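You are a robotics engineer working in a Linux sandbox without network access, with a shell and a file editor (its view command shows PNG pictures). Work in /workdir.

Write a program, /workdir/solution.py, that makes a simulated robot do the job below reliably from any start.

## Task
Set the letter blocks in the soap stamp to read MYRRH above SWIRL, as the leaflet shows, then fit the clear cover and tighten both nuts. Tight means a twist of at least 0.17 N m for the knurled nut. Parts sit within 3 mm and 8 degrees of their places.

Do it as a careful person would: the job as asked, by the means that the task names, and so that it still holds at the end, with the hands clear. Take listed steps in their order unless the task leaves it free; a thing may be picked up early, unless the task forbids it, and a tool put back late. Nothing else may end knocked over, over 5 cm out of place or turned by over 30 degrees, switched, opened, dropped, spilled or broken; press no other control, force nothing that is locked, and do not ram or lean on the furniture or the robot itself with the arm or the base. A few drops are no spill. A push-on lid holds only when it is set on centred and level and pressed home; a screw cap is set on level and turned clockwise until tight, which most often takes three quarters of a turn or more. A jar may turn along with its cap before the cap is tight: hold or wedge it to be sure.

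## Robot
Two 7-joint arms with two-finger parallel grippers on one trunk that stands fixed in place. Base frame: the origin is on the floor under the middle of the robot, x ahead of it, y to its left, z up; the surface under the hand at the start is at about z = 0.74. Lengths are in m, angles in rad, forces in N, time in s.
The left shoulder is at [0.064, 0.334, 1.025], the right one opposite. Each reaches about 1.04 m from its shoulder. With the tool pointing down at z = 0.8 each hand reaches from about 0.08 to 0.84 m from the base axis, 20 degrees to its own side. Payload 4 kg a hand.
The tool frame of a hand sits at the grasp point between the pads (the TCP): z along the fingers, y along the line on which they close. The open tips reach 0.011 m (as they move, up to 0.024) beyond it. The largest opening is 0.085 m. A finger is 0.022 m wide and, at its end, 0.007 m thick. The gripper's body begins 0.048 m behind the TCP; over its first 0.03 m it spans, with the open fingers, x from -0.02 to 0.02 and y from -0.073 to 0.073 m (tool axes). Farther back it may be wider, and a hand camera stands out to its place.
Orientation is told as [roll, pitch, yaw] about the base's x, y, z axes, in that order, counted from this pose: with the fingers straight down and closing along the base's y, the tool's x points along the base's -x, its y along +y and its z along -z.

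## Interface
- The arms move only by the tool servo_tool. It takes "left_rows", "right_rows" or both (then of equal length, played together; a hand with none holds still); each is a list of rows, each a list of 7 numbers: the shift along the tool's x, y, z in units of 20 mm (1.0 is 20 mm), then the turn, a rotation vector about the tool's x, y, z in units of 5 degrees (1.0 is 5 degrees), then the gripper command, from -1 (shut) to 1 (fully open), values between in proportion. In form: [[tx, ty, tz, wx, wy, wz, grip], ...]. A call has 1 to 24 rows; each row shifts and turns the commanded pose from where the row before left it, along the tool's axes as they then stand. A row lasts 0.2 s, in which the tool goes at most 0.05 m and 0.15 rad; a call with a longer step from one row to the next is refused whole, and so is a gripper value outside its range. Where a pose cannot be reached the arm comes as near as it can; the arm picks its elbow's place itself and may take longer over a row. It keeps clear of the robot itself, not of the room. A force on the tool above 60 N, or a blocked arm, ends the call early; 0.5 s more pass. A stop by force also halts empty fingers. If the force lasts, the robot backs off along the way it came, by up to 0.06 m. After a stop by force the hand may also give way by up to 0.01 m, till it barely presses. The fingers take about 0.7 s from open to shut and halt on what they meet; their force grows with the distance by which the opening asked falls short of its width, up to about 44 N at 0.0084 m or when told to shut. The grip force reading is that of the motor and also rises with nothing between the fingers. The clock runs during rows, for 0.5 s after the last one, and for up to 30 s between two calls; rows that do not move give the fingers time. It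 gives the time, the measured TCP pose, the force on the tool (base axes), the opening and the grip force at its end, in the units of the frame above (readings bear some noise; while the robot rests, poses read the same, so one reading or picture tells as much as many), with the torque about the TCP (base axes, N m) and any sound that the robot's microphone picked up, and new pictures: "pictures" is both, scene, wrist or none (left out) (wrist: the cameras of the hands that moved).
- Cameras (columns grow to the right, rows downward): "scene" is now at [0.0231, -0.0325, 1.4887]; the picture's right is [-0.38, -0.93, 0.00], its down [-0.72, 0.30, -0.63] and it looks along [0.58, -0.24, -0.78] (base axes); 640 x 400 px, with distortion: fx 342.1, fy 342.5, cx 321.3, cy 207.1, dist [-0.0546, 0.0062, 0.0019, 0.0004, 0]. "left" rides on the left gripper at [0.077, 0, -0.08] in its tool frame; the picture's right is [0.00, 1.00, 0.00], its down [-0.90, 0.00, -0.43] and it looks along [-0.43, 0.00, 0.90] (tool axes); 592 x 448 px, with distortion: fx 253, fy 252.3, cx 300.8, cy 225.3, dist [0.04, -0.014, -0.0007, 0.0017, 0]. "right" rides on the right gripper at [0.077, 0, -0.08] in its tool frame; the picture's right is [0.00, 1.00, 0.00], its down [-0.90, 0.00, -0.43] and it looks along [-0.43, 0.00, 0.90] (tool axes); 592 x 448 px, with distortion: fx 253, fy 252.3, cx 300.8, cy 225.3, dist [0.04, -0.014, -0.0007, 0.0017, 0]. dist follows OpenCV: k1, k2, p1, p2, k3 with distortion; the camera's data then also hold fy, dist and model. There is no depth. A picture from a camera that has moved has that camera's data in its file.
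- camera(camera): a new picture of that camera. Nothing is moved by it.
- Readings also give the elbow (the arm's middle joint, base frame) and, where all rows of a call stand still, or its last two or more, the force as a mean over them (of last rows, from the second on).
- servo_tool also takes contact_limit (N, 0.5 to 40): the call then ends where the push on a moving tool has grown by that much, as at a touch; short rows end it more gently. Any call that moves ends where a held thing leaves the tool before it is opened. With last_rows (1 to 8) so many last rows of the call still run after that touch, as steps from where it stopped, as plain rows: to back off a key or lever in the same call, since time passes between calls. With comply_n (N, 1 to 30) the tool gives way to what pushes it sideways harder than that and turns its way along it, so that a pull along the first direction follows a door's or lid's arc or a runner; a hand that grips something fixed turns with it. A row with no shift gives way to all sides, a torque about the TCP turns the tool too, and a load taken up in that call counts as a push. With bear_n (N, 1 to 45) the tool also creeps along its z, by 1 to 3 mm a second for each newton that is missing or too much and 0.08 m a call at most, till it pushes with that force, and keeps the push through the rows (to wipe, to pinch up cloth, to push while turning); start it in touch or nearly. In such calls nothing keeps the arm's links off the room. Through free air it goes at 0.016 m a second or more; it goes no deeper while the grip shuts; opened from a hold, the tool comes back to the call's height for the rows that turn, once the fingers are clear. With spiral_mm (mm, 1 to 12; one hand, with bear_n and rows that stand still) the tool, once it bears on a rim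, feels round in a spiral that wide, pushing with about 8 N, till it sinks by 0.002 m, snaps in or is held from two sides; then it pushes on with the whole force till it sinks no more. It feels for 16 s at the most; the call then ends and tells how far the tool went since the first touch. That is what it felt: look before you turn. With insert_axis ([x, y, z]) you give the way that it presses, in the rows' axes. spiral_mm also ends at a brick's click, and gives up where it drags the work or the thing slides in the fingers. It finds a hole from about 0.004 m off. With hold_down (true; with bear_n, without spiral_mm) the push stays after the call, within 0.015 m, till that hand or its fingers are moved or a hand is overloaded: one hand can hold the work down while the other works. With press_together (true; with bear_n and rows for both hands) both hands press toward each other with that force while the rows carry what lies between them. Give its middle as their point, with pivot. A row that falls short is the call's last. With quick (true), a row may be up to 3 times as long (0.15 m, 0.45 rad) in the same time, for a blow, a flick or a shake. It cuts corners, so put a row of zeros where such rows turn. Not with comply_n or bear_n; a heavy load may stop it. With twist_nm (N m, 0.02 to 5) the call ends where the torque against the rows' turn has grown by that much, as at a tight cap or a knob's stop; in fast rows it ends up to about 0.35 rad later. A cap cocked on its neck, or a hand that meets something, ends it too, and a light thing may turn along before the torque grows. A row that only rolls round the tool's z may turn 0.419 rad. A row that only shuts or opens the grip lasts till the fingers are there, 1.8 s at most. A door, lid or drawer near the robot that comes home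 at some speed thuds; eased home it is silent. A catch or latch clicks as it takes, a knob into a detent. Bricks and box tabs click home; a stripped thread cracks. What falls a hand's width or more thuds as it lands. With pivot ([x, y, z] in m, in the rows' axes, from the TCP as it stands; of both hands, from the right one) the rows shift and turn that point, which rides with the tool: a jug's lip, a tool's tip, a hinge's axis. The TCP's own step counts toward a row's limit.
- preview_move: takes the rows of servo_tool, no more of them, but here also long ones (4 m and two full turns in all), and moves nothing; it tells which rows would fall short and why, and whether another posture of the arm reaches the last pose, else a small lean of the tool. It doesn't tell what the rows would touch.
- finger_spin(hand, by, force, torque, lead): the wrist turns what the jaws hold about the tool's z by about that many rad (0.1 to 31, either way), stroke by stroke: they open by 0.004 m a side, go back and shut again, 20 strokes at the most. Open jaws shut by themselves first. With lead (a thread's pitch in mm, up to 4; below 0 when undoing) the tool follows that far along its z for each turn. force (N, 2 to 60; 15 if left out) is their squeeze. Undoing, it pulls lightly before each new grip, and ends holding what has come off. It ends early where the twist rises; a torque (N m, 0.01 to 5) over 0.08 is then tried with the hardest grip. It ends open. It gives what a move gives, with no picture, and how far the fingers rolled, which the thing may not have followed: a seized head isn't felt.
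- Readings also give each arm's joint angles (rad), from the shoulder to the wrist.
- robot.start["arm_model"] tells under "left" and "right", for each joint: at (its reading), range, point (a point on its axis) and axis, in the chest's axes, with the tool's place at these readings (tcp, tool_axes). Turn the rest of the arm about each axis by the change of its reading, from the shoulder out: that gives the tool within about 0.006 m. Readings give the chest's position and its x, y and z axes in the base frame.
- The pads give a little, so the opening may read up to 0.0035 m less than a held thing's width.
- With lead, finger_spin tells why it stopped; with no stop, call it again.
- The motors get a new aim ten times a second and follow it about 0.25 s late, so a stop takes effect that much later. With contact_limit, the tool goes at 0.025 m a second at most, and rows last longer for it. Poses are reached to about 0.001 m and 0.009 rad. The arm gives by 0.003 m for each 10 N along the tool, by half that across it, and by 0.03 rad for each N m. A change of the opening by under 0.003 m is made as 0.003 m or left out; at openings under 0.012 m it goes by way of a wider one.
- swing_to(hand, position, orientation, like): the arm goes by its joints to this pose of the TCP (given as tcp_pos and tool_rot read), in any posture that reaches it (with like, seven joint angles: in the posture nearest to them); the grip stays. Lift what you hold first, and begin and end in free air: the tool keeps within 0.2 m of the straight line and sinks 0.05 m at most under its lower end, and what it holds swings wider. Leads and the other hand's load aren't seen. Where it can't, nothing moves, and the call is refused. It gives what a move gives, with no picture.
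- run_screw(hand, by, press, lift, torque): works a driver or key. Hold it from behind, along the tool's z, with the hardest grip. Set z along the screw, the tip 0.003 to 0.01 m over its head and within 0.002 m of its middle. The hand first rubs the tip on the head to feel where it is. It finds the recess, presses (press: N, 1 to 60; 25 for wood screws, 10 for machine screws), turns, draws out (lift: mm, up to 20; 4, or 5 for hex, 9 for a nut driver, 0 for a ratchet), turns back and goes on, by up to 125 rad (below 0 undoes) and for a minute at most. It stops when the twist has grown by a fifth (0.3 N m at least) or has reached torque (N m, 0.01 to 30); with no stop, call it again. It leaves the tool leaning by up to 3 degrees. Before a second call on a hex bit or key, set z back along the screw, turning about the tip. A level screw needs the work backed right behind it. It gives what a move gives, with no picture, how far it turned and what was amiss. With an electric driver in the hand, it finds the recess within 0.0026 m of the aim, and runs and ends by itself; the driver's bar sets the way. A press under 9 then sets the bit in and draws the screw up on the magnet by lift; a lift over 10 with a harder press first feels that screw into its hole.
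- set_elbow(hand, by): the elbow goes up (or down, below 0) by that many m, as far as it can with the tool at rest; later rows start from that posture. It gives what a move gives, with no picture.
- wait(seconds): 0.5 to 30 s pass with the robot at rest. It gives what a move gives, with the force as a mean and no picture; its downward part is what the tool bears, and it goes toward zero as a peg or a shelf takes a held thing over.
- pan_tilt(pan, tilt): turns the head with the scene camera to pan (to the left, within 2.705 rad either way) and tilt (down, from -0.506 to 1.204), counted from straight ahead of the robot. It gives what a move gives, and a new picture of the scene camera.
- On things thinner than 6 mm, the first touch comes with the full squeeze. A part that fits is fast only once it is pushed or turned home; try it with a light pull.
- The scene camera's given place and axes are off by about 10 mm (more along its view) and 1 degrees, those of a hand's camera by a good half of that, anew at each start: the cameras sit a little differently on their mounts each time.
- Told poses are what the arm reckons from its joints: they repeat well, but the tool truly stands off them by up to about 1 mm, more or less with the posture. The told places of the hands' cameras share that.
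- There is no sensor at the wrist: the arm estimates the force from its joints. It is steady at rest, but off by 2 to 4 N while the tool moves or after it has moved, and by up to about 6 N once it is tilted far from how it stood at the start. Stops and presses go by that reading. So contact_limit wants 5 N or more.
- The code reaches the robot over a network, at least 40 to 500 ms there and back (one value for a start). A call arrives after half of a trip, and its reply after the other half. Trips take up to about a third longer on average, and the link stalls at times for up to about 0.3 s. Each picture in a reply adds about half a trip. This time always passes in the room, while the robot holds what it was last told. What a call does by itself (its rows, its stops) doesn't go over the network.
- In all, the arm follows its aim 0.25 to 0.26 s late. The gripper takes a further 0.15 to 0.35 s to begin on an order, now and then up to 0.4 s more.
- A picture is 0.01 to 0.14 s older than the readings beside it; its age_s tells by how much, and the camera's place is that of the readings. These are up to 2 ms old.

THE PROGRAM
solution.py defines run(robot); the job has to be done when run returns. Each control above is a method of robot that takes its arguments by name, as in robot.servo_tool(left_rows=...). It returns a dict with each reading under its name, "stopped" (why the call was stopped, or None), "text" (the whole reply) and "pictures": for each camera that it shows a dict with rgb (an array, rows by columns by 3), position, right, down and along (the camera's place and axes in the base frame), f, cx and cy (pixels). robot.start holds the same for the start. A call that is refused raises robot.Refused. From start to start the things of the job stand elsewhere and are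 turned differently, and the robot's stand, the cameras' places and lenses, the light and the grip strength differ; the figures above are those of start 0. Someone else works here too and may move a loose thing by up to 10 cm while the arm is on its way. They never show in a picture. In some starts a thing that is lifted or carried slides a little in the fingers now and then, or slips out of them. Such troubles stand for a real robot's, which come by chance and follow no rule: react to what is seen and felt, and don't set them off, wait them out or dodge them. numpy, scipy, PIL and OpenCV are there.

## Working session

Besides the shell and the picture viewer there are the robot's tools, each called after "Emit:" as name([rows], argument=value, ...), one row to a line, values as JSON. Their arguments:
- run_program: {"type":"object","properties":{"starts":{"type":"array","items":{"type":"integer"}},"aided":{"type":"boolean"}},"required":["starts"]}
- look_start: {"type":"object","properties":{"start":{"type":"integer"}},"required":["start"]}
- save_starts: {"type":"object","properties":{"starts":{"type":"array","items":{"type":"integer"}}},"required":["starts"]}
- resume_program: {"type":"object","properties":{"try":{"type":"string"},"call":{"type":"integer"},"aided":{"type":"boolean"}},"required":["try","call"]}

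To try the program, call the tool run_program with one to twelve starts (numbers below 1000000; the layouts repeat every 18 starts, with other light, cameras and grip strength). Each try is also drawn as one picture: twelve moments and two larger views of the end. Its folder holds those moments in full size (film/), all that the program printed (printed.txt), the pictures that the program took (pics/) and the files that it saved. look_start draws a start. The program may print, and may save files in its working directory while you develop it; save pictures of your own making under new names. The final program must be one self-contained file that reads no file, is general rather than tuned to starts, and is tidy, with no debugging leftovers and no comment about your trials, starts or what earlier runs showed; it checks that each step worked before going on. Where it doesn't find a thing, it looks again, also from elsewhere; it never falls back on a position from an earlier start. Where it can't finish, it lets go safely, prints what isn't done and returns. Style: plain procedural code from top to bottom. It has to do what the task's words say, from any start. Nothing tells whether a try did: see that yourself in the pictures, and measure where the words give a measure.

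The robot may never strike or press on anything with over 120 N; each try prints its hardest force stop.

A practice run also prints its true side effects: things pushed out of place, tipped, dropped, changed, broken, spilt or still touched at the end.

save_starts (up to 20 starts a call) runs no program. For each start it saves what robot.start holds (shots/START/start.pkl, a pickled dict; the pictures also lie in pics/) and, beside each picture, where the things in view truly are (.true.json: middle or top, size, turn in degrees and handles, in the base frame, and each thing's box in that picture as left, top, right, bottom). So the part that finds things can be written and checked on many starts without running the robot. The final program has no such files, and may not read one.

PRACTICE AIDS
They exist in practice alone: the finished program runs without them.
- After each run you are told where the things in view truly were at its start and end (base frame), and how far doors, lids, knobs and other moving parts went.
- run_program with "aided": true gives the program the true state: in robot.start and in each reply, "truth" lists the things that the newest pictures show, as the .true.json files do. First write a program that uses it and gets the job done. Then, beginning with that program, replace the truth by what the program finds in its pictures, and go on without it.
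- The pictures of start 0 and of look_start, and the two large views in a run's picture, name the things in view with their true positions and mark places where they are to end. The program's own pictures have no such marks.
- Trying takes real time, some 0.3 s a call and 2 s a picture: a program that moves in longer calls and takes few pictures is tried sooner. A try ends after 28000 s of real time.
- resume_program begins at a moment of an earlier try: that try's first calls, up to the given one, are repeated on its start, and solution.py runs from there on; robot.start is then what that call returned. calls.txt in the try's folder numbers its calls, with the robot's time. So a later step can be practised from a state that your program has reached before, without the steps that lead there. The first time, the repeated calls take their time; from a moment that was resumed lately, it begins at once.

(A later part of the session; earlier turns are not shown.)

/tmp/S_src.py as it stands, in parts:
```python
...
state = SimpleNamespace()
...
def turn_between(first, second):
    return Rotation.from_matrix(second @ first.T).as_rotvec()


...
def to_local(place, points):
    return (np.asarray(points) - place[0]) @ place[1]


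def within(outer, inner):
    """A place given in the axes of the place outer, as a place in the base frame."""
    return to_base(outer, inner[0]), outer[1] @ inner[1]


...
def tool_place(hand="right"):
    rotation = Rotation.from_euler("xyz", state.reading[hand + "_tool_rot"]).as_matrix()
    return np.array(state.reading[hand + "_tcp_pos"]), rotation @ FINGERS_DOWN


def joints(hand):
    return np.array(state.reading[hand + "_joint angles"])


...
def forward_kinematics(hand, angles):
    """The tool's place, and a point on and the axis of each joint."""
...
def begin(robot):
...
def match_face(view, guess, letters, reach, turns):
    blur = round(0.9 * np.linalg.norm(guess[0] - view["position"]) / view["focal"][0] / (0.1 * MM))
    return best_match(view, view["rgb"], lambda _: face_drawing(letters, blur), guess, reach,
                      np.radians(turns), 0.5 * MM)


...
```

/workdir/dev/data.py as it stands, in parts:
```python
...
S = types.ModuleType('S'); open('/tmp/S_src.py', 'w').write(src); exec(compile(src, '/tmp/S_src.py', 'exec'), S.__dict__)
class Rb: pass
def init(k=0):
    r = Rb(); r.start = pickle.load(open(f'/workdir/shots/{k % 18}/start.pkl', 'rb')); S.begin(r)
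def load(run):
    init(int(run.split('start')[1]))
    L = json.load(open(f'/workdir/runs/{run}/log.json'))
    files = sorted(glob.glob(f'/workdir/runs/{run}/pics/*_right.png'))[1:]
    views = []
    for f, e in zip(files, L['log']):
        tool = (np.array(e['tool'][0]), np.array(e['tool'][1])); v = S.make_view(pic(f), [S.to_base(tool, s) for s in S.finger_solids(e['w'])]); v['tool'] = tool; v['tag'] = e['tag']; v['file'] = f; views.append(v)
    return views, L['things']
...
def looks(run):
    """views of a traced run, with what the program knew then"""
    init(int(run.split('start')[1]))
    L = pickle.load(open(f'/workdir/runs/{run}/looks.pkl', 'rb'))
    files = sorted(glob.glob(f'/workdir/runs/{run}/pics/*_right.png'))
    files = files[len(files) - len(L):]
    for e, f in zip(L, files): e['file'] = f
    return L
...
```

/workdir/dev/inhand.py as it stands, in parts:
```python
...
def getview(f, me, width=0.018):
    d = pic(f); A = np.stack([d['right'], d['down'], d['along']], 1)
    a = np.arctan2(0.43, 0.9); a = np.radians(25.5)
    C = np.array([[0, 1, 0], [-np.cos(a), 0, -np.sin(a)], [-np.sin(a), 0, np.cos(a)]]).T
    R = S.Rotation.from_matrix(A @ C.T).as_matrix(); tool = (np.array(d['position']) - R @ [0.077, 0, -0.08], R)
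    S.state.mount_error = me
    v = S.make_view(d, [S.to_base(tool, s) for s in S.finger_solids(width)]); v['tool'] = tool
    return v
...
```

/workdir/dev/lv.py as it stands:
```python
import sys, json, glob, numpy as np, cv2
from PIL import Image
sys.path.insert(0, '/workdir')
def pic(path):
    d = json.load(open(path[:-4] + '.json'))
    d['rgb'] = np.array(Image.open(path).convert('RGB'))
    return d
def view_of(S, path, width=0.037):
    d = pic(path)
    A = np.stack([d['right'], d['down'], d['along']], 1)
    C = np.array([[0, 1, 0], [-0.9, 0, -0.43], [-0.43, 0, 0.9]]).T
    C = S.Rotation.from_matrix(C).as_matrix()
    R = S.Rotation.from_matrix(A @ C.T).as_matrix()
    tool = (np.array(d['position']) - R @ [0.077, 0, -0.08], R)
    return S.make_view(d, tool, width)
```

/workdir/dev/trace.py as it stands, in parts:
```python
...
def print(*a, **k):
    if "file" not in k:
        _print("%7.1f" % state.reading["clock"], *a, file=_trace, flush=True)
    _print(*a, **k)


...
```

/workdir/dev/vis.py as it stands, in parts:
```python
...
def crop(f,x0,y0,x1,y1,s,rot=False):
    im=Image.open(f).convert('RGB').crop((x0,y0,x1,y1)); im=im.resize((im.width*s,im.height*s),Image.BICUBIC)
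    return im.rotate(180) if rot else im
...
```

Emit:
run_program(starts=[0])

```text
start 0: the program ran to its end; ended at 176 s after 61 calls; force stops 0; side effects: none; picture: runs/022_start0/film.png
truly, at the start (base frame, m): stamp body middle [0.488, -0.262, 0.768], turned -21.0 degrees; letter m block middle [0.68, -0.194, 0.754], turned 168.0 degrees; letter y block middle [0.734, -0.374, 0.754], turned 18.0 degrees; letter r block middle [0.744, -0.455, 0.754], turned 25.0 degrees; letter r block middle [0.702, -0.648, 0.754], turned 122.0 degrees; letter h block middle [0.417, -0.171, 0.754], turned -96.0 degrees; letter s block middle [0.355, -0.43, 0.754], turned -54.0 degrees; letter w block middle [0.708, -0.564, 0.754], turned 44.0 degrees; letter i block middle [0.688, -0.151, 0.754], turned -100.0 degrees; letter r block middle [0.485, -0.545, 0.754], turned -85.0 degrees; letter l block middle [0.722, -0.199, 0.754], turned -143.0 degrees; stamp cover middle [0.618, -0.302, 0.755], turned -91.0 degrees; knurled nut middle [0.737, -0.125, 0.748], turned 18.0 degrees; knurled nut middle [0.476, -0.355, 0.748], turned -34.0 degrees; letter t block middle [0.56, -0.436, 0.759], turned -90.0 degrees; letter u block middle [0.56, -0.482, 0.759], turned -90.0 degrees
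truly, at the end (base frame, m): stamp body middle [0.488, -0.262, 0.768], turned -21.0 degrees; letter m block middle [0.68, -0.194, 0.754], turned 168.0 degrees; letter y block middle [0.734, -0.374, 0.754], turned 18.0 degrees; letter r block middle [0.744, -0.455, 0.754], turned 25.0 degrees; letter r block middle [0.702, -0.648, 0.754], turned 122.0 degrees; letter h block middle [0.417, -0.171, 0.754], turned -96.0 degrees; letter s block middle [0.355, -0.43, 0.754], turned -54.0 degrees; letter w block middle [0.708, -0.564, 0.754], turned 44.0 degrees; letter i block middle [0.688, -0.151, 0.754], turned -100.0 degrees; letter r block middle [0.485, -0.545, 0.754], turned -85.0 degrees; letter l block middle [0.722, -0.199, 0.754], turned -143.0 degrees; stamp cover middle [0.618, -0.302, 0.755], turned -91.0 degrees; knurled nut middle [0.737, -0.125, 0.748], turned 18.0 degrees; knurled nut middle [0.476, -0.355, 0.748], turned -34.0 degrees; letter o block middle [0.56, -0.164, 0.759], turned -90.0 degrees; letter n block middle [0.56, -0.118, 0.759], turned -90.0 degrees
taken
```

```bash
cd /workdir/dev && ls ../runs/022_start0; cat > t15.py <<'E'
from inhand import *
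run='022_start0'; init(0)
O = pickle.load(open(f'../runs/{run}/shots.pkl','rb')); print(O[0]['reply'])
files = sorted(glob.glob(f'/workdir/runs/{run}/pics/*_right.png'))[1:]
a = np.radians(25.5); C = np.array([[0, 1, 0], [-np.cos(a), 0, -np.sin(a)], [-np.sin(a), 0, np.cos(a)]]).T
for o,f in zip(O,files):
    S.state.reading = o['before']; t = S.tool_place(); d=o['pic']; aim=o['aim']
    fk = S.forward_kinematics('right', S.joints('right'))[0]
    A = S.Rotation.from_matrix(np.stack([d['right'], d['down'], d['along']], 1)).as_matrix()
    Rc = A @ C.T; pc = np.array(d['position']) - Rc @ [0.077,0,-0.08]
    r = lambda x:(x*1e3).round(1)
    print('%-6s'%o['tag'], 'tcp-aim', r(t[0]-aim[0]), r(S.turn_between(aim[1],t[1])), ' cam-aim', r(pc-aim[0]), r(S.turn_between(aim[1],Rc)), ' fk-aim', r(fk[0]-aim[0]))
E
python3 t15.py
```

```text
calls.txt
film
film.png
pics
printed.txt
shots.pkl
solution.py
trace.txt
{'stopped': None, 'text': 'taken', 'taken': ''}
swing  tcp-aim [ 0.1 -0.4  0.1] [ 2.9 -4.5 -1.9]  cam-aim [ 0.2 -1.2 -0.8] [ 2.  -4.6 -0.7]  fk-aim [ 0.3 -1.  -0. ]
wait   tcp-aim [ 0.2 -0.3  0.1] [ 2.9 -4.5 -1.9]  cam-aim [ 0.2 -1.3 -0.8] [ 1.9 -4.4 -0.7]  fk-aim [ 0.1 -0.1 -0. ]
down   tcp-aim [-0.5  0.  -0.2] [ 2.6 -2.5 -1.9]  cam-aim [-0.5 -1.  -1.4] [ 2.1 -4.4 -0.7]  fk-aim [-0.6 -0.3 -0.3]
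up     tcp-aim [-0.2 -0.1  0.5] [ 2.9 -4.5 -1.9]  cam-aim [-0.3 -1.  -0.9] [ 1.9 -4.6 -0.9]  fk-aim [-0.  -0.   0.6]
swing  tcp-aim [-0.3 -0.1  0. ] [2.  0.3 5.1]  cam-aim [-0.3 -0.8 -1.2] [0.8 0.  4.8]  fk-aim [0.  0.6 0.4]
wait   tcp-aim [-0.3  0.1 -0.2] [2.  0.3 5.1]  cam-aim [-0.3 -0.8 -1.2] [ 0.8 -0.   4.8]  fk-aim [0.6 0.6 0.4]
down   tcp-aim [ 0.4 -0.1 -0.4] [1.6 2.3 5.1]  cam-aim [-0.2 -0.9 -1. ] [0.6 0.3 4.6]  fk-aim [-0.1  0.2 -0.1]
up     tcp-aim [0.  0.5 0.6] [2.  0.3 5.1]  cam-aim [-0.1 -0.5 -0.7] [ 0.9 -0.   5.2]  fk-aim [0.1 0.4 1.1]
swing  tcp-aim [-0.2 -0.2  0.5] [-1.4 -2.3  2.2]  cam-aim [-0.1 -1.1 -1. ] [-2.4 -3.8  1.9]  fk-aim [-0.1 -0.1  0.2]
wait   tcp-aim [-0.1 -0.1  0.5] [-1.4 -2.3  2.2]  cam-aim [-0.1 -1.1 -1. ] [-2.4 -3.7  2. ]  fk-aim [-0.5  0.8  0. ]
swing  tcp-aim [ 0.  -0.7 -0.3] [ 0.   0.  -4.1]  cam-aim [-0.3 -1.4 -1.7] [-0.5 -0.6 -3.1]  fk-aim [ 0.2 -0.5  0. ]
wait   tcp-aim [ 0.  -0.5 -0.2] [ 0.   0.  -2.1]  cam-aim [-0.3 -1.4 -1.7] [-0.5 -0.7 -3. ]  fk-aim [0.  0.4 0. ]
down   tcp-aim [-0.2 -0.1 -0.2] [ 2.   0.3 -2.1]  cam-aim [-0.2 -1.2 -1.2] [-0.4 -0.5 -2.9]  fk-aim [-0.1  0.2  0.2]
up     tcp-aim [-0.2  0.   0.2] [ 0.   0.  -2.1]  cam-aim [-0.3 -1.2 -1. ] [-0.6 -1.  -2.9]  fk-aim [-0.1 -0.   0.1]
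swing  tcp-aim [-0.1  0.   0.3] [-1.9  1.1 -3.6]  cam-aim [-0.1 -0.8 -1. ] [-3.1  1.4 -3.4]  fk-aim [-0.   0.1  0.2]
wait   tcp-aim [-0.1  0.1  0.3] [-1.9  1.1 -3.6]  cam-aim [-0.1 -0.8 -1. ] [-3.   1.4 -3.4]  fk-aim [-0.   0.1  0.2]
swing  tcp-aim [-0.4 -0.1 -0.2] [ 0.7  5.5 -0.8]  cam-aim [-0.5 -1.  -1.5] [-1.2  5.7 -1.2]  fk-aim [-0.6  0.3 -0.1]
wait   tcp-aim [-0.5 -0.1 -0.2] [ 0.7  5.5 -0.8]  cam-aim [-0.5 -1.  -1.5] [-1.2  5.7 -1.2]  fk-aim [-0.6  0.3 -0.1]
swing  tcp-aim [ 0.5 -0.1 -0.3] [0.3 2.2 1.5]  cam-aim [ 0.4 -1.  -1.3] [-1.   2.4  1.6]  fk-aim [ 0.3  0.4 -0.4]
wait   tcp-aim [ 0.4 -0.1 -0.3] [0.3 2.2 1.5]  cam-aim [ 0.4 -1.1 -1.2] [-1.   2.2  1.5]  fk-aim [ 0.3  0.4 -0.4]
swing  tcp-aim [ 0.3 -0.1  0.2] [0.2 3.6 1.5]  cam-aim [ 0.2 -1.  -1. ] [-0.4  1.8  2.8]  fk-aim [ 0.2 -0.4  0.2]
wait   tcp-aim [ 0.2 -0.   0.3] [0.2 3.6 3.5]  cam-aim [ 0.1 -1.  -1. ] [-0.5  1.9  2.9]  fk-aim [ 0.2 -0.4  0.2]
swing  tcp-aim [-0.1  0.3 -0.1] [ 0.7  1.9 -4.9]  cam-aim [-0.3 -0.7 -1. ] [ 0.7  1.3 -4.3]  fk-aim [-1.   0.1 -0.5]
wait   tcp-aim [ 0.   0.3 -0.1] [ 0.7  1.9 -4.9]  cam-aim [-0.2 -0.7 -1. ] [ 0.7  1.3 -4.3]  fk-aim [-1.   0.1 -0.5]
down   tcp-aim [-0.5 -0.3 -0.4] [ 0.7  1.9 -4.9]  cam-aim [-0.5 -1.3 -0.9] [ 0.8  1.5 -3.9]  fk-aim [-0.5 -0.5 -0.4]
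up     tcp-aim [-0.1 -0.2 -0.1] [ 2.2  0.2 -2.9]  cam-aim [-0.4 -1.1 -1. ] [ 0.5  0.9 -3.9]  fk-aim [-0.2 -0.2 -0.1]
swing  tcp-aim [-0.4 -0.3  0. ] [-3.  -2.6  4.9]  cam-aim [-0.8 -1.1 -1.1] [-3.6 -2.4  4.8]  fk-aim [-0.4 -0.3  0. ]
wait   tcp-aim [-0.3 -0.3  0. ] [-3.  -2.6  4.9]  cam-aim [-0.8 -1.1 -1.1] [-3.5 -2.4  4.7]  fk-aim [-0.4 -0.3  0. ]
down   tcp-aim [ 0.3  0.  -0.2] [-3.  -2.6  4.9]  cam-aim [ 0. -1. -1.] [-4.  -2.7  4.7]  fk-aim [ 0.3 -0.3 -0.5]
up     tcp-aim [ 0.1 -0.5  0.7] [-1.7 -4.1  4.9]  cam-aim [-0.  -1.4 -0.6] [-3.3 -3.1  4.6]  fk-aim [0.1 0.3 0.7]
```

```bash
cd /workdir/dev && cat > t16.py <<'E'
from inhand import *
a = np.radians(25.5); C = np.array([[0, 1, 0], [-np.cos(a), 0, -np.sin(a)], [-np.sin(a), 0, np.cos(a)]]).T
for k in range(18):
    init(k); st = S.state.robot.start
    for h in ('right',):
        d = st['pictures'][h]; t = S.tool_place(h)
        A = S.Rotation.from_matrix(np.stack([d['right'], d['down'], d['along']], 1)).as_matrix()
        print(k, h, (S.to_local(t, d['position'])*1e3).round(1), (S.turn_between(t[1] @ C, A)*1e3).round(1), d['f'], d['cx'], d['cy'], d['dist'])
E
python3 t16.py
```

```text
0 right [ 77.1  -1.  -79. ] [ 0.1 -0.7  0.1] 253.0 300.8 225.3 [ 0.04   -0.014  -0.0007  0.0017  0.    ]
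1 right [ 77.2  -0.5 -76.1] [-1.1  0.  -0.3] 253.0 300.8 225.3 [ 0.04   -0.014  -0.0007  0.0017  0.    ]
2 right [ 77.8  -0.9 -78.5] [-0.5  0.6 -0.8] 253.0 300.8 225.3 [ 0.04   -0.014  -0.0007  0.0017  0.    ]
3 right [ 76.4  -1.3 -78.2] [0.6 0.9 0.9] 253.0 300.8 225.3 [ 0.04   -0.014  -0.0007  0.0017  0.    ]
4 right [ 76.9  -1.1 -78.7] [ 0.9 -0.3  0.1] 253.0 300.8 225.3 [ 0.04   -0.014  -0.0007  0.0017  0.    ]
5 right [ 77.6  -1.1 -78. ] [-0.5  0.1 -1. ] 253.0 300.8 225.3 [ 0.04   -0.014  -0.0007  0.0017  0.    ]
6 right [ 76.2  -0.7 -78.6] [ 0.9  1.4 -2.4] 253.0 300.8 225.3 [ 0.04   -0.014  -0.0007  0.0017  0.    ]
7 right [ 77.8  -1.1 -78.4] [ 0.6  1.  -0.4] 253.0 300.8 225.3 [ 0.04   -0.014  -0.0007  0.0017  0.    ]
8 right [ 77.1  -1.3 -78.6] [-0.6  2.7  0.7] 253.0 300.8 225.3 [ 0.04   -0.014  -0.0007  0.0017  0.    ]
9 right [ 78.1  -0.7 -78.7] [-0.1 -1.2 -0.2] 253.0 300.8 225.3 [ 0.04   -0.014  -0.0007  0.0017  0.    ]
10 right [ 77.2   1.  -78.6] [-0.7 -0.8 -1.1] 253.0 300.8 225.3 [ 0.04   -0.014  -0.0007  0.0017  0.    ]
11 right [ 77.6   0.7 -78.9] [1.4 1.5 0.5] 253.0 300.8 225.3 [ 0.04   -0.014  -0.0007  0.0017  0.    ]
12 right [ 76.8   1.4 -78.4] [-1.   1.7 -0.9] 253.0 300.8 225.3 [ 0.04   -0.014  -0.0007  0.0017  0.    ]
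13 right [ 76.6   0.9 -78.8] [-0.8 -0.4  1.3] 253.0 300.8 225.3 [ 0.04   -0.014  -0.0007  0.0017  0.    ]
14 right [ 77.3  -1.1 -78.8] [ 1.   0.7 -1. ] 253.0 300.8 225.3 [ 0.04   -0.014  -0.0007  0.0017  0.    ]
15 right [ 76.1   0.6 -78.8] [-0.1 -0.7 -0.8] 253.0 300.8 225.3 [ 0.04   -0.014  -0.0007  0.0017  0.    ]
16 right [ 75.9  -0.1 -78.7] [0.9 0.2 2.2] 253.0 300.8 225.3 [ 0.04   -0.014  -0.0007  0.0017  0.    ]
17 right [ 76.3  -1.2 -78.3] [ 0.8 -1.3 -0.9] 253.0 300.8 225.3 [ 0.04   -0.014  -0.0007  0.0017  0.    ]
```

```bash
cd /workdir && python3 - <<'E'
from PIL import Image
P='runs/021_start0/pics/'
ims=[Image.open(P+n+'_right.png').crop((250,230,350,330)).resize((300,300),Image.LANCZOS) for n in '076 079 083 086 091 248 250 254 256 259 298 300 303 307 309 412 414 417 419 422'.split()]
W=Image.new('RGB',(300*5,1200))
for i,im in enumerate(ims): W.paste(im,((i%5)*300,(i//5)*300))
W.save('dev/m.png')
E
```

```text
(no output)
```

View /workdir/dev/m.png

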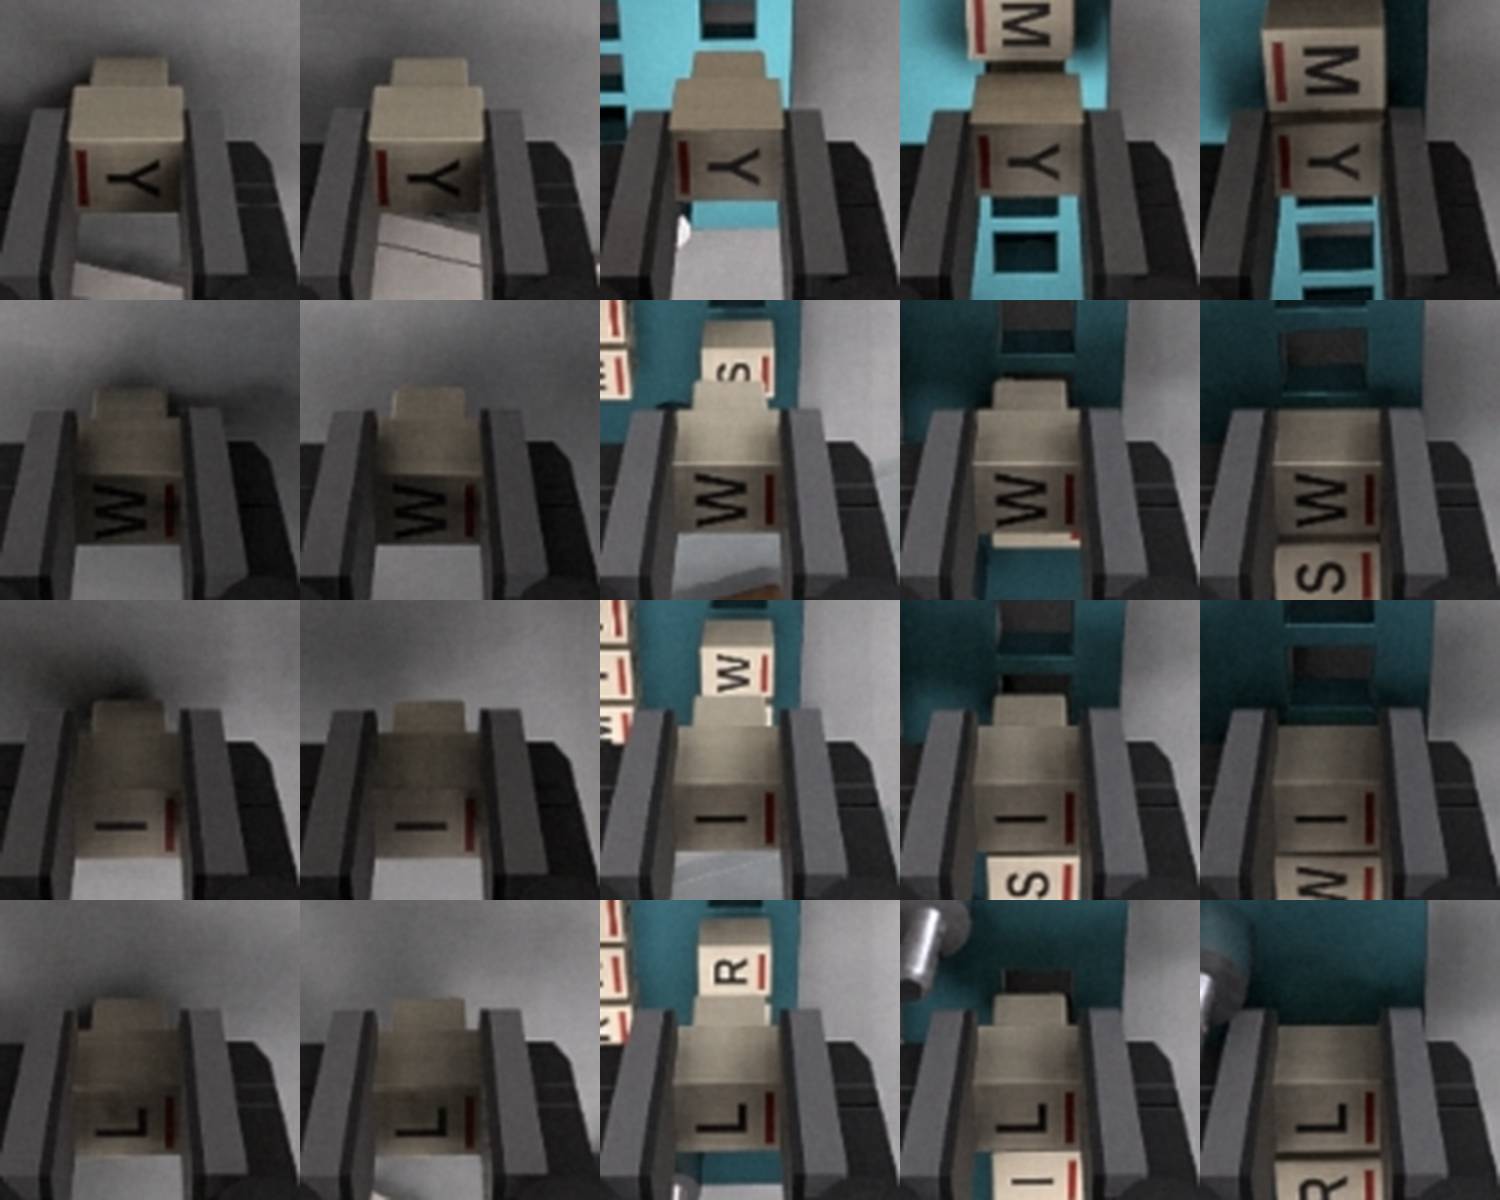

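Emit:
save_starts(starts=[100,1001,55555,999999])

```text
shots/100: start.pkl, pics/000_scene.true.json, pics/000_right.true.json, pics/000_left.true.json
shots/1001: start.pkl, pics/000_scene.true.json, pics/000_right.true.json, pics/000_left.true.json
shots/55555: start.pkl, pics/000_scene.true.json, pics/000_right.true.json, pics/000_left.true.json
shots/999999: start.pkl, pics/000_scene.true.json, pics/000_right.true.json, pics/000_left.true.json
```

```bash
cd /workdir/dev && python3 - <<'E'
from inhand import *
for k in (100, 1001, 55555, 999999):
    r = Rb(); r.start = pickle.load(open(f'/workdir/shots/{k}/start.pkl', 'rb')); S.begin(r)
    d = r.start['pictures']['right']; t = S.tool_place()
    print(k, (S.to_local(t, d['position'])*1e3).round(1), d['f'], d['cx'], d['cy'], d['dist'], r.start['chest position'], d['rgb'].shape)
E
grep -n "twist_nm\|bear_n" e*.py hold.py base*.py | cut -c1-200; for r in 010 011 012 013 014 015 016 017 018; do echo "== $r"; tail -n 14 ../runs/${r}_start0/printed.txt | cut -c1-210; done
```

```text
100 [ 76.   -0.9 -78.7] 253.0 300.8 225.3 [ 0.04   -0.014  -0.0007  0.0017  0.    ] [-0.0001, -0.0001, 1.0248] (448, 592, 3)
1001 [ 75.9   0.6 -78.7] 253.0 300.8 225.3 [ 0.04   -0.014  -0.0007  0.0017  0.    ] [0.0001, 0.0002, 1.0247] (448, 592, 3)
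55555 [ 77.2  -1.  -78.5] 253.0 300.8 225.3 [ 0.04   -0.014  -0.0007  0.0017  0.    ] [-0.0001, -0.0001, 1.0248] (448, 592, 3)
999999 [ 75.9   0.8 -78.6] 253.0 300.8 225.3 [ 0.04   -0.014  -0.0007  0.0017  0.    ] [-0.0, 0.0001, 1.0249] (448, 592, 3)
e12.py:23:        r = roll(1.2, per=0.05, twist_nm=limit); txt(r); log += ['|', Y(), Z(), Fz(), Tz()]
e4.py:9:    if r['stopped'] or 'bear_n' in kw: print('STOP', r['stopped']); cmd[hand] = pose(hand)
e5.py:23:    txt(upd(robot.servo_tool(right_rows=[[0,0,0,0,0,0,-1]]*3, bear_n=8, spiral_mm=3))); show(H); print(err(H, p, R)); cmd[H] = pose(H); snap(robot, H)
e8.py:13:        r = roll(3.2, bear_n=15, twist_nm=0.15); txt(r); show('turn'); print(joints('right'))
e8.py:18:        r = roll(0.06, bear_n=25); txt(r); show('more')
e9.py:17:    r = servo('left', [still_row('left')] * 8, bear_n=20, hold_down=True, insert_axis=list(R.T @ -UP)); txt(r); show('left', 'left')
base2.py:9:    if r['stopped'] or 'bear_n' in kw: print('STOP', r['stopped']); cmd[hand] = pose(hand)
== 010
more t 171.4 p [0.4328, -0.2368, 0.8151] rot [0.0, 0.007, 2.869] F [-3.7, 1.2, 22.2] T [0.06, 0.17, -0.05] w 0.0244 gf 43.5
   | 
more t 172.6 p [0.4328, -0.2368, 0.815] rot [-0.005, 0.009, 2.81] F [-3.8, 0.1, 24.2] T [-0.2, 0.24, 0.05] w 0.0244 gf 44.1
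   | 
more t 173.8 p [0.4328, -0.2368, 0.8148] rot [-0.007, 0.01, 2.747] F [-3.1, 1.6, 24.7] T [0.0, 0.43, -0.06] w 0.024 gf 43.8
   | 
more t 174.9 p [0.4326, -0.2368, 0.8148] rot [-0.007, 0.007, 2.688] F [-2.5, 0.1, 23.8] T [-0.02, 0.35, -0.06] w 0.024 gf 44.1
   | 
more t 176.1 p [0.4327, -0.2368, 0.8146] rot [-0.005, 0.007, 2.623] F [-3.1, 1.8, 23.9] T [-0.28, 0.26, 0.02] w 0.024 gf 43.5
   | 
more t 177.3 p [0.4327, -0.2368, 0.8143] rot [-0.007, 0.011, 2.567] F [-4.4, 1.2, 24.0] T [-0.19, 0.22, -0.05] w 0.024 gf 43.5
   | 
more t 178.4 p [0.4332, -0.2367, 0.814] rot [-0.005, 0.007, 2.506] F [-3.2, 1.3, 24.4] T [-0.24, 0.38, 0.06] w 0.024 gf 43.0
open t 181.1 p [0.4336, -0.2372, 0.814] rot [-0.004, 0.007, 2.506] F [1.1, 0.2, 0.5] T [-0.05, 0.2, 0.12] w 0.04 gf 0.1
== 011
spin t 220.9 p [0.4351, -0.2369, 0.8301] rot [0.0, 0.002, -0.091] F [1.7, 0.4, 1.6] T [-0.16, 0.24, 0.0] w 0.0 gf 32.0
torque 0.45
   | fingers rolled: 0.0 / strokes: 0 / stopped: the jaws are shut, and hold nothing
spin t 224.1 p [0.4351, -0.2369, 0.83] rot [0.0, 0.002, -0.091] F [1.7, 0.5, 1.6] T [-0.19, 0.23, 0.01] w 0.0 gf 31.7
torque 0.6
   | fingers rolled: 0.0 / strokes: 0 / stopped: the jaws are shut, and hold nothing
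spin t 227.2 p [0.4351, -0.2369, 0.8301] rot [0.0, 0.002, -0.091] F [1.6, 0.3, 1.6] T [-0.17, 0.23, 0.01] w 0.0 gf 31.9
torque 0.8
   | fingers rolled: 0.0 / strokes: 0 / stopped: the jaws are shut, and hold nothing
spin t 230.4 p [0.4351, -0.2369, 0.83] rot [0.0, 0.002, -0.091] F [1.6, 0.3, 1.5] T [-0.16, 0.24, 0.0] w 0.0 gf 31.7
torque 1.2
   | fingers rolled: 0.0 / strokes: 0 / stopped: the jaws are shut, and hold nothing
spin t 233.6 p [0.4351, -0.2369, 0.83] rot [0.0, 0.002, -0.091] F [1.7, 0.4, 1.5] T [-0.16, 0.25, 0.0] w 0.0 gf 31.9
dict_keys(['stopped', 'text', 'clock', 'left_tcp_pos', 'left_tool_rot', 'left_wrist_force', 'left_mean force', 'left_still pressing with', 'left_torque', 'left_width', 'left_grasp_force', 'left_joint angles', '
== 012
   | fingers rolled: 2.007 / strokes: 2
spin t 444.1 p [0.4307, -0.2348, 0.8143] rot [0.009, 0.009, -0.25] F [1.0, 1.2, -0.8] T [-0.24, 0.31, -0.04] w 0.0376 gf 0.2
torque 0.45
   | fingers rolled: 2.007 / strokes: 3
spin t 476.1 p [0.4293, -0.2346, 0.8149] rot [0.009, -0.005, 0.375] F [1.2, 0.0, -0.8] T [-0.05, 0.24, -0.08] w 0.0376 gf 0.0
torque 0.6
   | fingers rolled: 2.007 / strokes: 3
spin t 499.4 p [0.4293, -0.2346, 0.815] rot [0.007, -0.002, 0.494] F [1.3, 1.5, 0.3] T [-0.21, 0.33, -0.09] w 0.0372 gf 0.1
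torque 0.8
   | fingers rolled: 2.007 / strokes: 3
spin t 522.3 p [0.4288, -0.2338, 0.8148] rot [0.005, -0.007, 0.604] F [0.9, -0.3, -2.0] T [0.1, 0.16, -0.1] w 0.0372 gf 0.0
torque 1.2
   | fingers rolled: 2.007 / strokes: 2
spin t 538.0 p [0.4291, -0.2327, 0.8146] rot [0.002, -0.007, -0.338] F [1.0, 2.3, -1.1] T [-0.37, 0.22, -0.1] w 0.0372 gf 0.0
== 013
[ 0.222  0.527 -0.024  2.033  0.028  0.585 -0.801]
0 145.8 T -0.13 -0.08 -0.12 0.02 F 20.9 21.4 z 0.816 body [ 0.4854 -0.2599] -20.6 0.63 None [ 0.396 -1.836]
1 158.5 T -0.09 -0.02 -0.07 -0.03 F 19.0 21.8 z 0.8069 body [ 0.4854 -0.2599] -20.6 0.63 None [ 0.41  -1.775]
2 169.5 T -0.03 0.03 0.17 0.02 F 18.5 19.6 z 0.807 body [ 0.4854 -0.2599] -20.6 0.63 None [ 0.438 -1.758]
3 181.2 T -0.13 0.14 0.11 -0.13 F 17.6 20.3 z 0.8069 body [ 0.4854 -0.2599] -20.6 0.0 None [ 0.466 -1.749]
== 014
14 0.8186 0.8187 -0.7 -0.09 | 0.8186 13.0 -0.1 | 0.8185 14.2 0.01 | 0.8184 13.1 0.0 | 0.8184 -1.1 -0.02 | 0.8184 0.0 body [ 0.4832 -0.2619] -19.3 0.65 None
15 0.8187 0.8182 -0.2 -0.05 | 0.818 11.4 -0.05 | 0.8179 15.1 -0.05 | 0.8177 12.5 -0.17 | 0.818 0.3 -0.08 | 0.8181 0.01 body [ 0.4832 -0.2619] -19.3 0.65 None
16 0.8181 0.8183 0.9 -0.04 | 0.8183 14.7 -0.04 | 0.8182 11.6 -0.15 | 0.8179 14.2 0.0 | 0.8181 0.1 -0.02 | 0.8181 -0.03 body [ 0.4825 -0.2627] -18.7 0.64 None
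17 0.8181 0.8182 -0.4 -0.07 | 0.8181 13.4 -0.08 | 0.818 11.7 0.0 | 0.818 13.7 -0.01 | 0.8182 1.4 -0.11 | 0.8182 -0.12 body [ 0.4825 -0.2627] -18.7 0.64 None
18 0.8183 0.818 0.4 -0.02 | 0.818 14.2 -0.01 | 0.8179 13.8 -0.23 | 0.8181 13.9 0.04 | 0.8181 -0.4 0.04 | 0.8181 0.04 body [ 0.4825 -0.2627] -18.7 0.64 None
19 0.8181 0.8183 1.3 -0.01 | 0.8183 15.3 -0.03 | 0.8182 13.3 0.0 | 0.8181 14.6 -0.1 | 0.8181 -0.6 -0.15 | 0.8184 -0.06 body [ 0.4825 -0.2627] -18.7 0.64 None
20 0.8181 0.8182 0.3 -0.12 | 0.8181 14.1 -0.12 | 0.818 14.6 -0.06 | 0.8179 15.7 -0.08 | 0.8179 0.6 -0.09 | 0.8179 -0.1 body [ 0.4816 -0.263 ] -18.5 0.62 None
21 0.818 0.8182 0.2 -0.12 | 0.8182 13.1 -0.12 | 0.8179 14.8 -0.11 | 0.8181 12.8 -0.05 | 0.8177 0.8 -0.05 | 0.8177 -0.11 body [ 0.4806 -0.2636] -17.6 0.6 None
22 0.8178 0.8181 0.6 -0.04 | 0.818 14.0 -0.04 | 0.8179 12.8 -0.11 | 0.8178 11.3 -0.02 | 0.8176 1.2 -0.08 | 0.8188 -0.14 body [ 0.479  -0.2645] -16.6 0.63 None
23 0.8178 0.818 -0.9 -0.06 | 0.818 12.9 -0.08 | 0.8179 13.5 -0.1 | 0.8178 12.6 -0.17 | 0.8179 2.2 -0.04 | 0.8179 -0.06 body [ 0.4775 -0.2653] -15.8 0.66 None
24 0.8183 0.8181 0.6 -0.12 | 0.8181 14.5 -0.12 | 0.8181 14.4 -0.09 | 0.8179 12.9 -0.12 | 0.8178 -0.4 -0.13 | 0.8179 -0.06 body [ 0.4759 -0.2663] -14.9 0.67 None
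25 0.818 0.8183 -0.1 -0.05 | 0.8183 13.3 -0.05 | 0.8183 13.2 -0.02 | 0.8181 15.3 -0.01 | 0.8181 -0.3 -0.12 | 0.8181 -0.08 body [ 0.4745 -0.2672] -14.2 0.65 None
26 0.8185 0.8188 1.0 -0.07 | 0.8188 14.7 -0.09 | 0.8184 12.2 0.01 | 0.8182 12.5 -0.07 | 0.8183 3.0 -0.01 | 0.8184 -0.1 body [ 0.4727 -0.2684] -13.6 0.65 None
27 0.8179 0.8182 -0.2 -0.15 | 0.8181 14.0 -0.14 | 0.8182 11.9 -0.01 | 0.8178 11.3 0.17 | 0.8178 0.8 -0.04 | 0.8188 -0.13 body [ 0.4727 -0.2684] -13.6 0.0 None
== 015
plain
[-0.9, -0.2, 0.2] [-0.9, -0.2, 0.6] [-0.7, 0.7, -0.1] [-0.7, 0.6, 0.2] [-0.8, 0.6, 0.5] [-1.0, 0.6, -0.3] [-0.9, 0.6, 0.1] [-0.9, 0.6, 0.4] [-0.9, 0.5, -0.6] [-0.8, 0.6, -0.1] [-0.8, 0.6, 0.1] [-0.8, 0.5, 0.4] 
turning
[-0.4, 0.2, 0.6] [-0.6, 0.6, 0.1] [-0.7, -0.4, 1.1] [-0.5, 0.0, 0.8] [-0.5, 0.2, 1.8] [-1.1, 0.1, 1.8] [-0.7, -0.2, 2.1] [-1.0, -0.2, 2.6] [-0.8, -0.2, 3.0] [-0.4, 0.0, 2.8] [-0.8, 0.8, 3.0] [-1.2, -0.1, 3.5] 
grip
[-1.0, -0.2, 4.0] [-0.8, -0.1, 3.2] [-0.8, -0.1, 3.5] [-0.8, -0.1, 3.8] [-0.8, -0.1, 3.3] [-0.8, -0.1, 3.6] [-0.8, -0.1, 3.9] [-0.4, 0.0, 4.0] [-0.7, -0.1, 3.2] [-0.7, -0.1, 3.5] [-0.7, -0.1, 3.8] [-0.7, -0.1, 
== 016
a want [0.0, 0.0, 1.6, 0.0, 0.0, 0.0] got [-0.3, -0.2, 2.3] [-0.1, -0.0, -0.0] [0.2, 0.2, -1.9] [0.0, 0.0, 0.0]
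b want [0.0, 0.0, 5.6, 0.0, 0.0, 0.0] got [0.0, 0.4, 6.4] [0.0, 0.0, 0.0] [0.2, -0.3, -6.5] [0.1, 0.0, 0.0]
c want [0.0, 0.0, 41.6, 0.0, 0.0, 0.0] got [0.1, 0.9, 42.4] [-0.1, -0.0, -0.0] [-1.2, -0.8, -42.6] [0.1, 0.0, 0.0]
d want [0.0, 0.0, 1.6, 0.0, 0.0, -50.0] got [0.9, 0.1, 1.7] [-0.2, -0.1, -50.2] [0.2, -0.1, -1.6] [0.1, 0.0, 50.0]
e want [0.0, 0.0, 3.2, 0.0, 0.0, -50.0] got [-0.5, 0.2, 4.1] [-0.3, -0.0, -49.7] [-0.4, 0.4, -3.7] [0.3, 0.0, 49.7]
f want [0.0, 0.0, 5.6, 0.0, 0.0, -50.0] got [0.3, -0.6, 5.7] [-0.3, -0.0, -49.9] [-0.1, -0.2, -5.5] [0.3, -0.1, 50.0]
g want [0.0, 0.0, 12.0, 0.0, 0.0, -50.0] got [0.1, -0.3, 11.7] [-0.3, 0.1, -49.9] [-0.2, 0.2, -12.1] [0.5, -0.1, 49.9]
h want [0.0, 0.0, 40.0, 0.0, 0.0, 0.4] got [0.4, 0.2, 40.1] [-0.1, 0.1, 0.5] [-0.4, -0.1, -40.8] [-0.0, -0.0, -0.5]
i want [0.0, 0.0, 40.0, 0.0, 0.0, 1.4] got [0.6, -0.2, 40.2] [-0.2, 0.1, 1.5] [-1.0, 0.6, -39.6] [0.1, -0.1, -1.5]
j want [1.6, 1.6, 40.0, 0.0, 0.0, 0.0] got [3.4, 2.2, 40.4] [0.0, 0.0, 0.0] [-3.3, -2.7, -40.2] [0.0, 0.0, 0.0]
k want [0.0, 0.0, 40.0, 1.4, 2.4, 0.0] got [1.3, -0.0, 40.2] [1.3, 2.2, 0.1] [0.4, -0.9, -40.3] [-1.3, -2.1, 0.0]
l want [0.0, 0.0, 0.0, 0.0, 0.0, 2.4] got [-0.1, 0.3, 0.2] [-0.1, 0.1, 2.5] [0.3, -0.1, -0.1] [0.1, -0.0, -2.5]
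== 017
0.011 0.3 0.8128 0.3 0.0 | 0.8127 25.8 0.0 | 1.478 0.8085 -0.6 -0.09 | 1.482 0.8085 0.2 -0.19 | 1.482 0.8084 0.3 -0.11 (np.float64(-14.6), np.float64(0.62))
0.8126
   | stopped in row 3 (right hand): the torque grew by the amount asked; the commanded pose is now the measured one
0.011 0.3 0.8129 -0.8 -0.1 | 0.8129 25.4 0.0 | 1.906 0.812 -0.3 -0.12 | 1.908 0.8121 0.0 -0.26 | 1.901 0.8121 -0.3 -0.1 (np.float64(-14.3), np.float64(0.62))
0.8131
   | stopped in row 5 (right hand): the torque grew by the amount asked; the commanded pose is now the measured one
0.016 0.45 0.813 0.8 -0.23 | 0.8086 29.9 -0.2 | 1.819 0.8072 0.1 -0.01 | 1.821 0.8072 -0.1 -0.17 | 1.82 0.807 -0.5 -0.17 (np.float64(-20.6), np.float64(0.63))
0.8125
   | 
0.016 0.6 0.8131 2.3 -0.22 | 0.8085 27.8 -0.22 | 0.815 0.8071 23.6 0.3 | 0.81 0.8071 22.3 0.05 | 0.808 0.8072 -0.3 -0.14 (np.float64(-20.6), 0.0)
0.8062
   | stops so far: 1, the hardest at 61 N
0.02 0.8 0.807 9.6 -0.07 | 0.8071 6.6 -0.35 | 0.801 0.8071 3.7 0.09 | 0.801 0.8071 1.3 -0.05 | 0.801 0.8062 -1.4 -0.12 (np.float64(-20.6), 0.0)
0.8137
== 018
0.1 (-13.0, -38.0, -25.0, 0.791) [ 0.4178 -0.2531  0.8115]
   | fingers rolled: 0.035 / strokes: 2 / stopped: the twist at the wrist rose to the torque asked for
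0.17 (-13.0, -45.0, -32.0, 0.791) [ 0.4183 -0.253   0.8119]
   | fingers rolled: 0.035 / strokes: 2 / stopped: the twist at the wrist rose to the torque asked for
0.25 (-13.0, -56.0, -43.0, 0.791) [ 0.4176 -0.2518  0.8114]
   | 
[-0.16, -0.14, -0.11, -0.13, -0.09, -0.12, -0.11, -0.17, -0.15, -0.13, -0.06, -0.16, -0.16, -0.16] -0.13214285714285715
[0.18, 0.15, 0.16, 0.14, 0.04, 0.26, 0.31, 0.37, 0.42, 0.38, 0.31, 0.36, 0.08, 0.02] 0.23750000000000002
(-15.0, -73.0, -58.0, 0.791)
r t 614.6 p [0.4163, -0.2516, 0.8109] rot [0.002, 0.003, 0.091] F [-1.3, 3.2, -0.3] T [0.18, 0.5, 0.02] w 0.0244 gf 43.3
l t 614.6 p [0.5338, -0.2733, 0.8112] rot [0.004, -0.649, -1.766] F [4.4, -1.7, -2.4] T [-0.39, 0.03, -0.04] w 0.0056 gf 42.5
(-15.0, -73.0, -58.0, 0.791)
   | fingers rolled: 1.501 / strokes: 2
(-22.0, -83.0, -61.0, 0.791)
```

```bash
cd /workdir/dev && cat > t13.py <<'E'
from inhand import *
import re
for run in sys.argv[1:]:
    L = looks(run); print(run, len(L))
    txt = open(f'../runs/{run}/printed.txt').read()
    ev = [(float(m[0]), m[1], float(m[2].split()[-1])) for m in re.findall(r'([\d.]+) (down|spiral) \[([^\]]*)\]', txt)]
    row = []
    for e in L + [dict(load=None)]:
        if e['load'] and e['load']['kind'] == 'block':
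            v = getview(e['file'], e['mount']); ld = e['load']
            g = v['rgb'].mean(2); v['rgb'] = v['rgb'] / cv2.GaussianBlur(cv2.dilate(g, np.ones((7, 7))), (0, 0), 2)[..., None]
            sc, pl = S.match_face(v, S.within(v['tool'], ld['hold']), ld['letter'], 0.006, [0])
            p = S.to_local(v['tool'], pl[0]); row.append((ld['letter'], (p - ld['hold'][0])[0] * 1e3, sc, e['clock']))
        elif row:
            hs = [(k, h) for t, k, h in ev if row[0][3] < t < row[-1][3] + 0.1]
            print(row[0][0], ' '.join('%5.1f(%.2f)' % r[1:3] for r in row), hs); row = []
E
python3 t13.py 021_start0 021_start4 021_start13
```

```text
021_start0 136
M  -0.4(0.90)  -0.4(0.88)  -0.4(0.85)  -0.4(0.81)  -0.4(0.90) [('down', -0.1)]
Y  -1.7(0.73)  -1.6(0.73)   0.6(0.85)   1.6(0.85)   1.6(0.87) [('down', 3.2), ('spiral', 3.3)]
Y  -1.3(0.78)  -1.4(0.76)  -1.3(0.77)  -1.3(0.82)  -1.3(0.85) [('down', 0.9)]
R  -1.9(0.94)  -1.9(0.94)  -1.9(0.84)  -1.9(0.80)  -1.9(0.94) [('down', 15.7), ('spiral', 1.2)]
R  -1.2(0.76)  -1.2(0.60) []
R  -1.6(0.87)  -1.6(0.81)  -1.7(0.82)  -1.6(0.87)  -1.6(0.89) [('down', 1.1)]
H  -2.0(0.92)  -2.1(0.89)  -2.0(0.88)  -2.1(0.83)  -2.0(0.93) [('down', 14.3), ('spiral', 0.7)]
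S  -0.2(0.87)  -0.2(0.82)  -0.1(0.84)  -0.1(0.86)  -0.1(0.84) [('down', 14.6), ('spiral', 0.3)]
W   0.5(0.72)   0.5(0.68)   2.9(0.77)   2.9(0.76)   3.0(0.84) [('down', 3.9), ('spiral', 4.0)]
W  -2.1(0.80)  -0.1(0.84)  -0.0(0.88)   0.0(0.88)   0.1(0.87) [('down', 3.0)]
I  -2.6(0.85)  -2.6(0.83)  -1.2(0.82)  -1.0(0.82)  -1.1(0.91) [('down', 2.0)]
R  -1.2(0.92)  -1.2(0.92)  -1.2(0.83)  -1.2(0.81)  -1.2(0.93) [('down', 14.7), ('spiral', 0.8)]
L  -2.3(0.89)  -2.3(0.87)  -1.3(0.90)  -1.3(0.83)  -1.3(0.90) [('down', 15.5), ('spiral', 1.6)]
021_start4 324
M  -1.6(0.89)  -1.6(0.89)  -1.6(0.56)  -1.7(0.58)  -1.6(0.79) [('down', 14.3), ('spiral', 0.6)]
Y   0.5(0.76)   0.5(0.73)   0.5(0.72)   0.6(0.79)   0.6(0.86) [('down', 1.4)]
R  -2.2(0.90)  -2.2(0.90)  -2.3(0.56)  -2.3(0.60)  -2.2(0.81) [('down', 14.3), ('spiral', 0.4)]
R  -0.8(0.73)  -0.8(0.75) []
R  -1.5(0.93)  -1.5(0.93)  -1.7(0.56)  -1.6(0.62)  -1.5(0.78) [('down', 14.7), ('spiral', 0.6)]
H   0.4(0.93)   0.4(0.91)   2.1(0.61)   2.2(0.79)   2.2(0.80) [('down', 3.4), ('spiral', 3.4)]
H  -0.4(0.77)  -0.4(0.76)  -0.4(0.63)  -0.4(0.59)  -0.3(0.75) [('down', 14.7), ('spiral', 0.9)]
S  -0.9(0.75)  -0.9(0.71)  -1.0(0.76)  -1.0(0.77)  -0.8(0.76)  -0.8(0.84) [('down', 0.9)]
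W  -1.9(0.91)  -1.9(0.92)  -1.9(0.76)  -1.9(0.81)  -1.9(0.80) [('down', 15.5), ('spiral', 0.4)]
I  -0.1(0.93)  -0.1(0.85)  -0.1(0.53)  -0.1(0.75)  -0.0(0.83) [('down', 0.7)]
R  -1.5(0.77)  -1.5(0.78)  -1.6(0.62)  -1.5(0.61)  -1.4(0.83) [('down', 0.0)]
L   0.3(0.78)   0.4(0.74) []
L  -0.3(0.76)  -0.3(0.72)  -0.3(0.62)  -0.2(0.73)  -0.2(0.80) [('down', 14.4), ('spiral', 0.4)]
021_start13 117
M  -1.4(0.79)  -1.4(0.80) []
M  -1.0(0.92)  -1.0(0.92)  -0.9(0.70)  -0.9(0.71)  -0.9(0.74) [('down', 0.8)]
Y  -1.8(0.77)  -1.8(0.71)  -1.8(0.75)  -1.7(0.77)  -1.7(0.76) [('down', 0.7)]
R  -1.6(0.74)  -1.6(0.73)   0.4(0.61)   0.5(0.78)   0.5(0.80) [('down', 17.5), ('spiral', 3.6)]
R  -2.8(0.85)  -2.8(0.84)  -2.8(0.80)  -2.7(0.82)  -2.7(0.84) [('down', 14.7), ('spiral', 0.9)]
R  -1.6(0.92)  -1.6(0.89)  -1.6(0.60)  -1.6(0.79)  -1.6(0.82) [('down', 14.4), ('spiral', 0.4)]
H  -0.2(0.93)  -0.2(0.94) []
H  -2.2(0.82)  -2.3(0.77)  -2.3(0.58)  -2.1(0.60)  -2.2(0.76) [('down', 14.3), ('spiral', 0.3)]
S  -0.1(0.93)  -0.1(0.94)  -0.2(0.73)  -0.1(0.79)  -0.1(0.81) [('down', 15.0), ('spiral', 1.1)]
W  -2.1(0.77)  -2.1(0.74) []
W  -1.6(0.72)  -1.6(0.69)  -1.6(0.73)  -1.5(0.77)  -1.5(0.80) [('down', 14.8), ('spiral', 0.8)]
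I  -0.9(0.63)  -0.9(0.62)   0.4(0.56)   0.4(0.68)   0.4(0.70) [('down', 16.1), ('spiral', 2.1)]
R   0.1(0.90)   0.1(0.87)   1.1(0.78)   1.1(0.71)   2.9(0.74) [('down', 16.1), ('spiral', 4.5)]
R  -2.1(0.70)  -2.1(0.66)  -0.4(0.78)  -0.3(0.75)  -0.3(0.76) [('down', 2.7)]
L  -2.6(0.77)  -2.6(0.75)  -2.6(0.57)  -2.5(0.55)  -2.5(0.70) [('down', 14.6), ('spiral', 0.4)]
```

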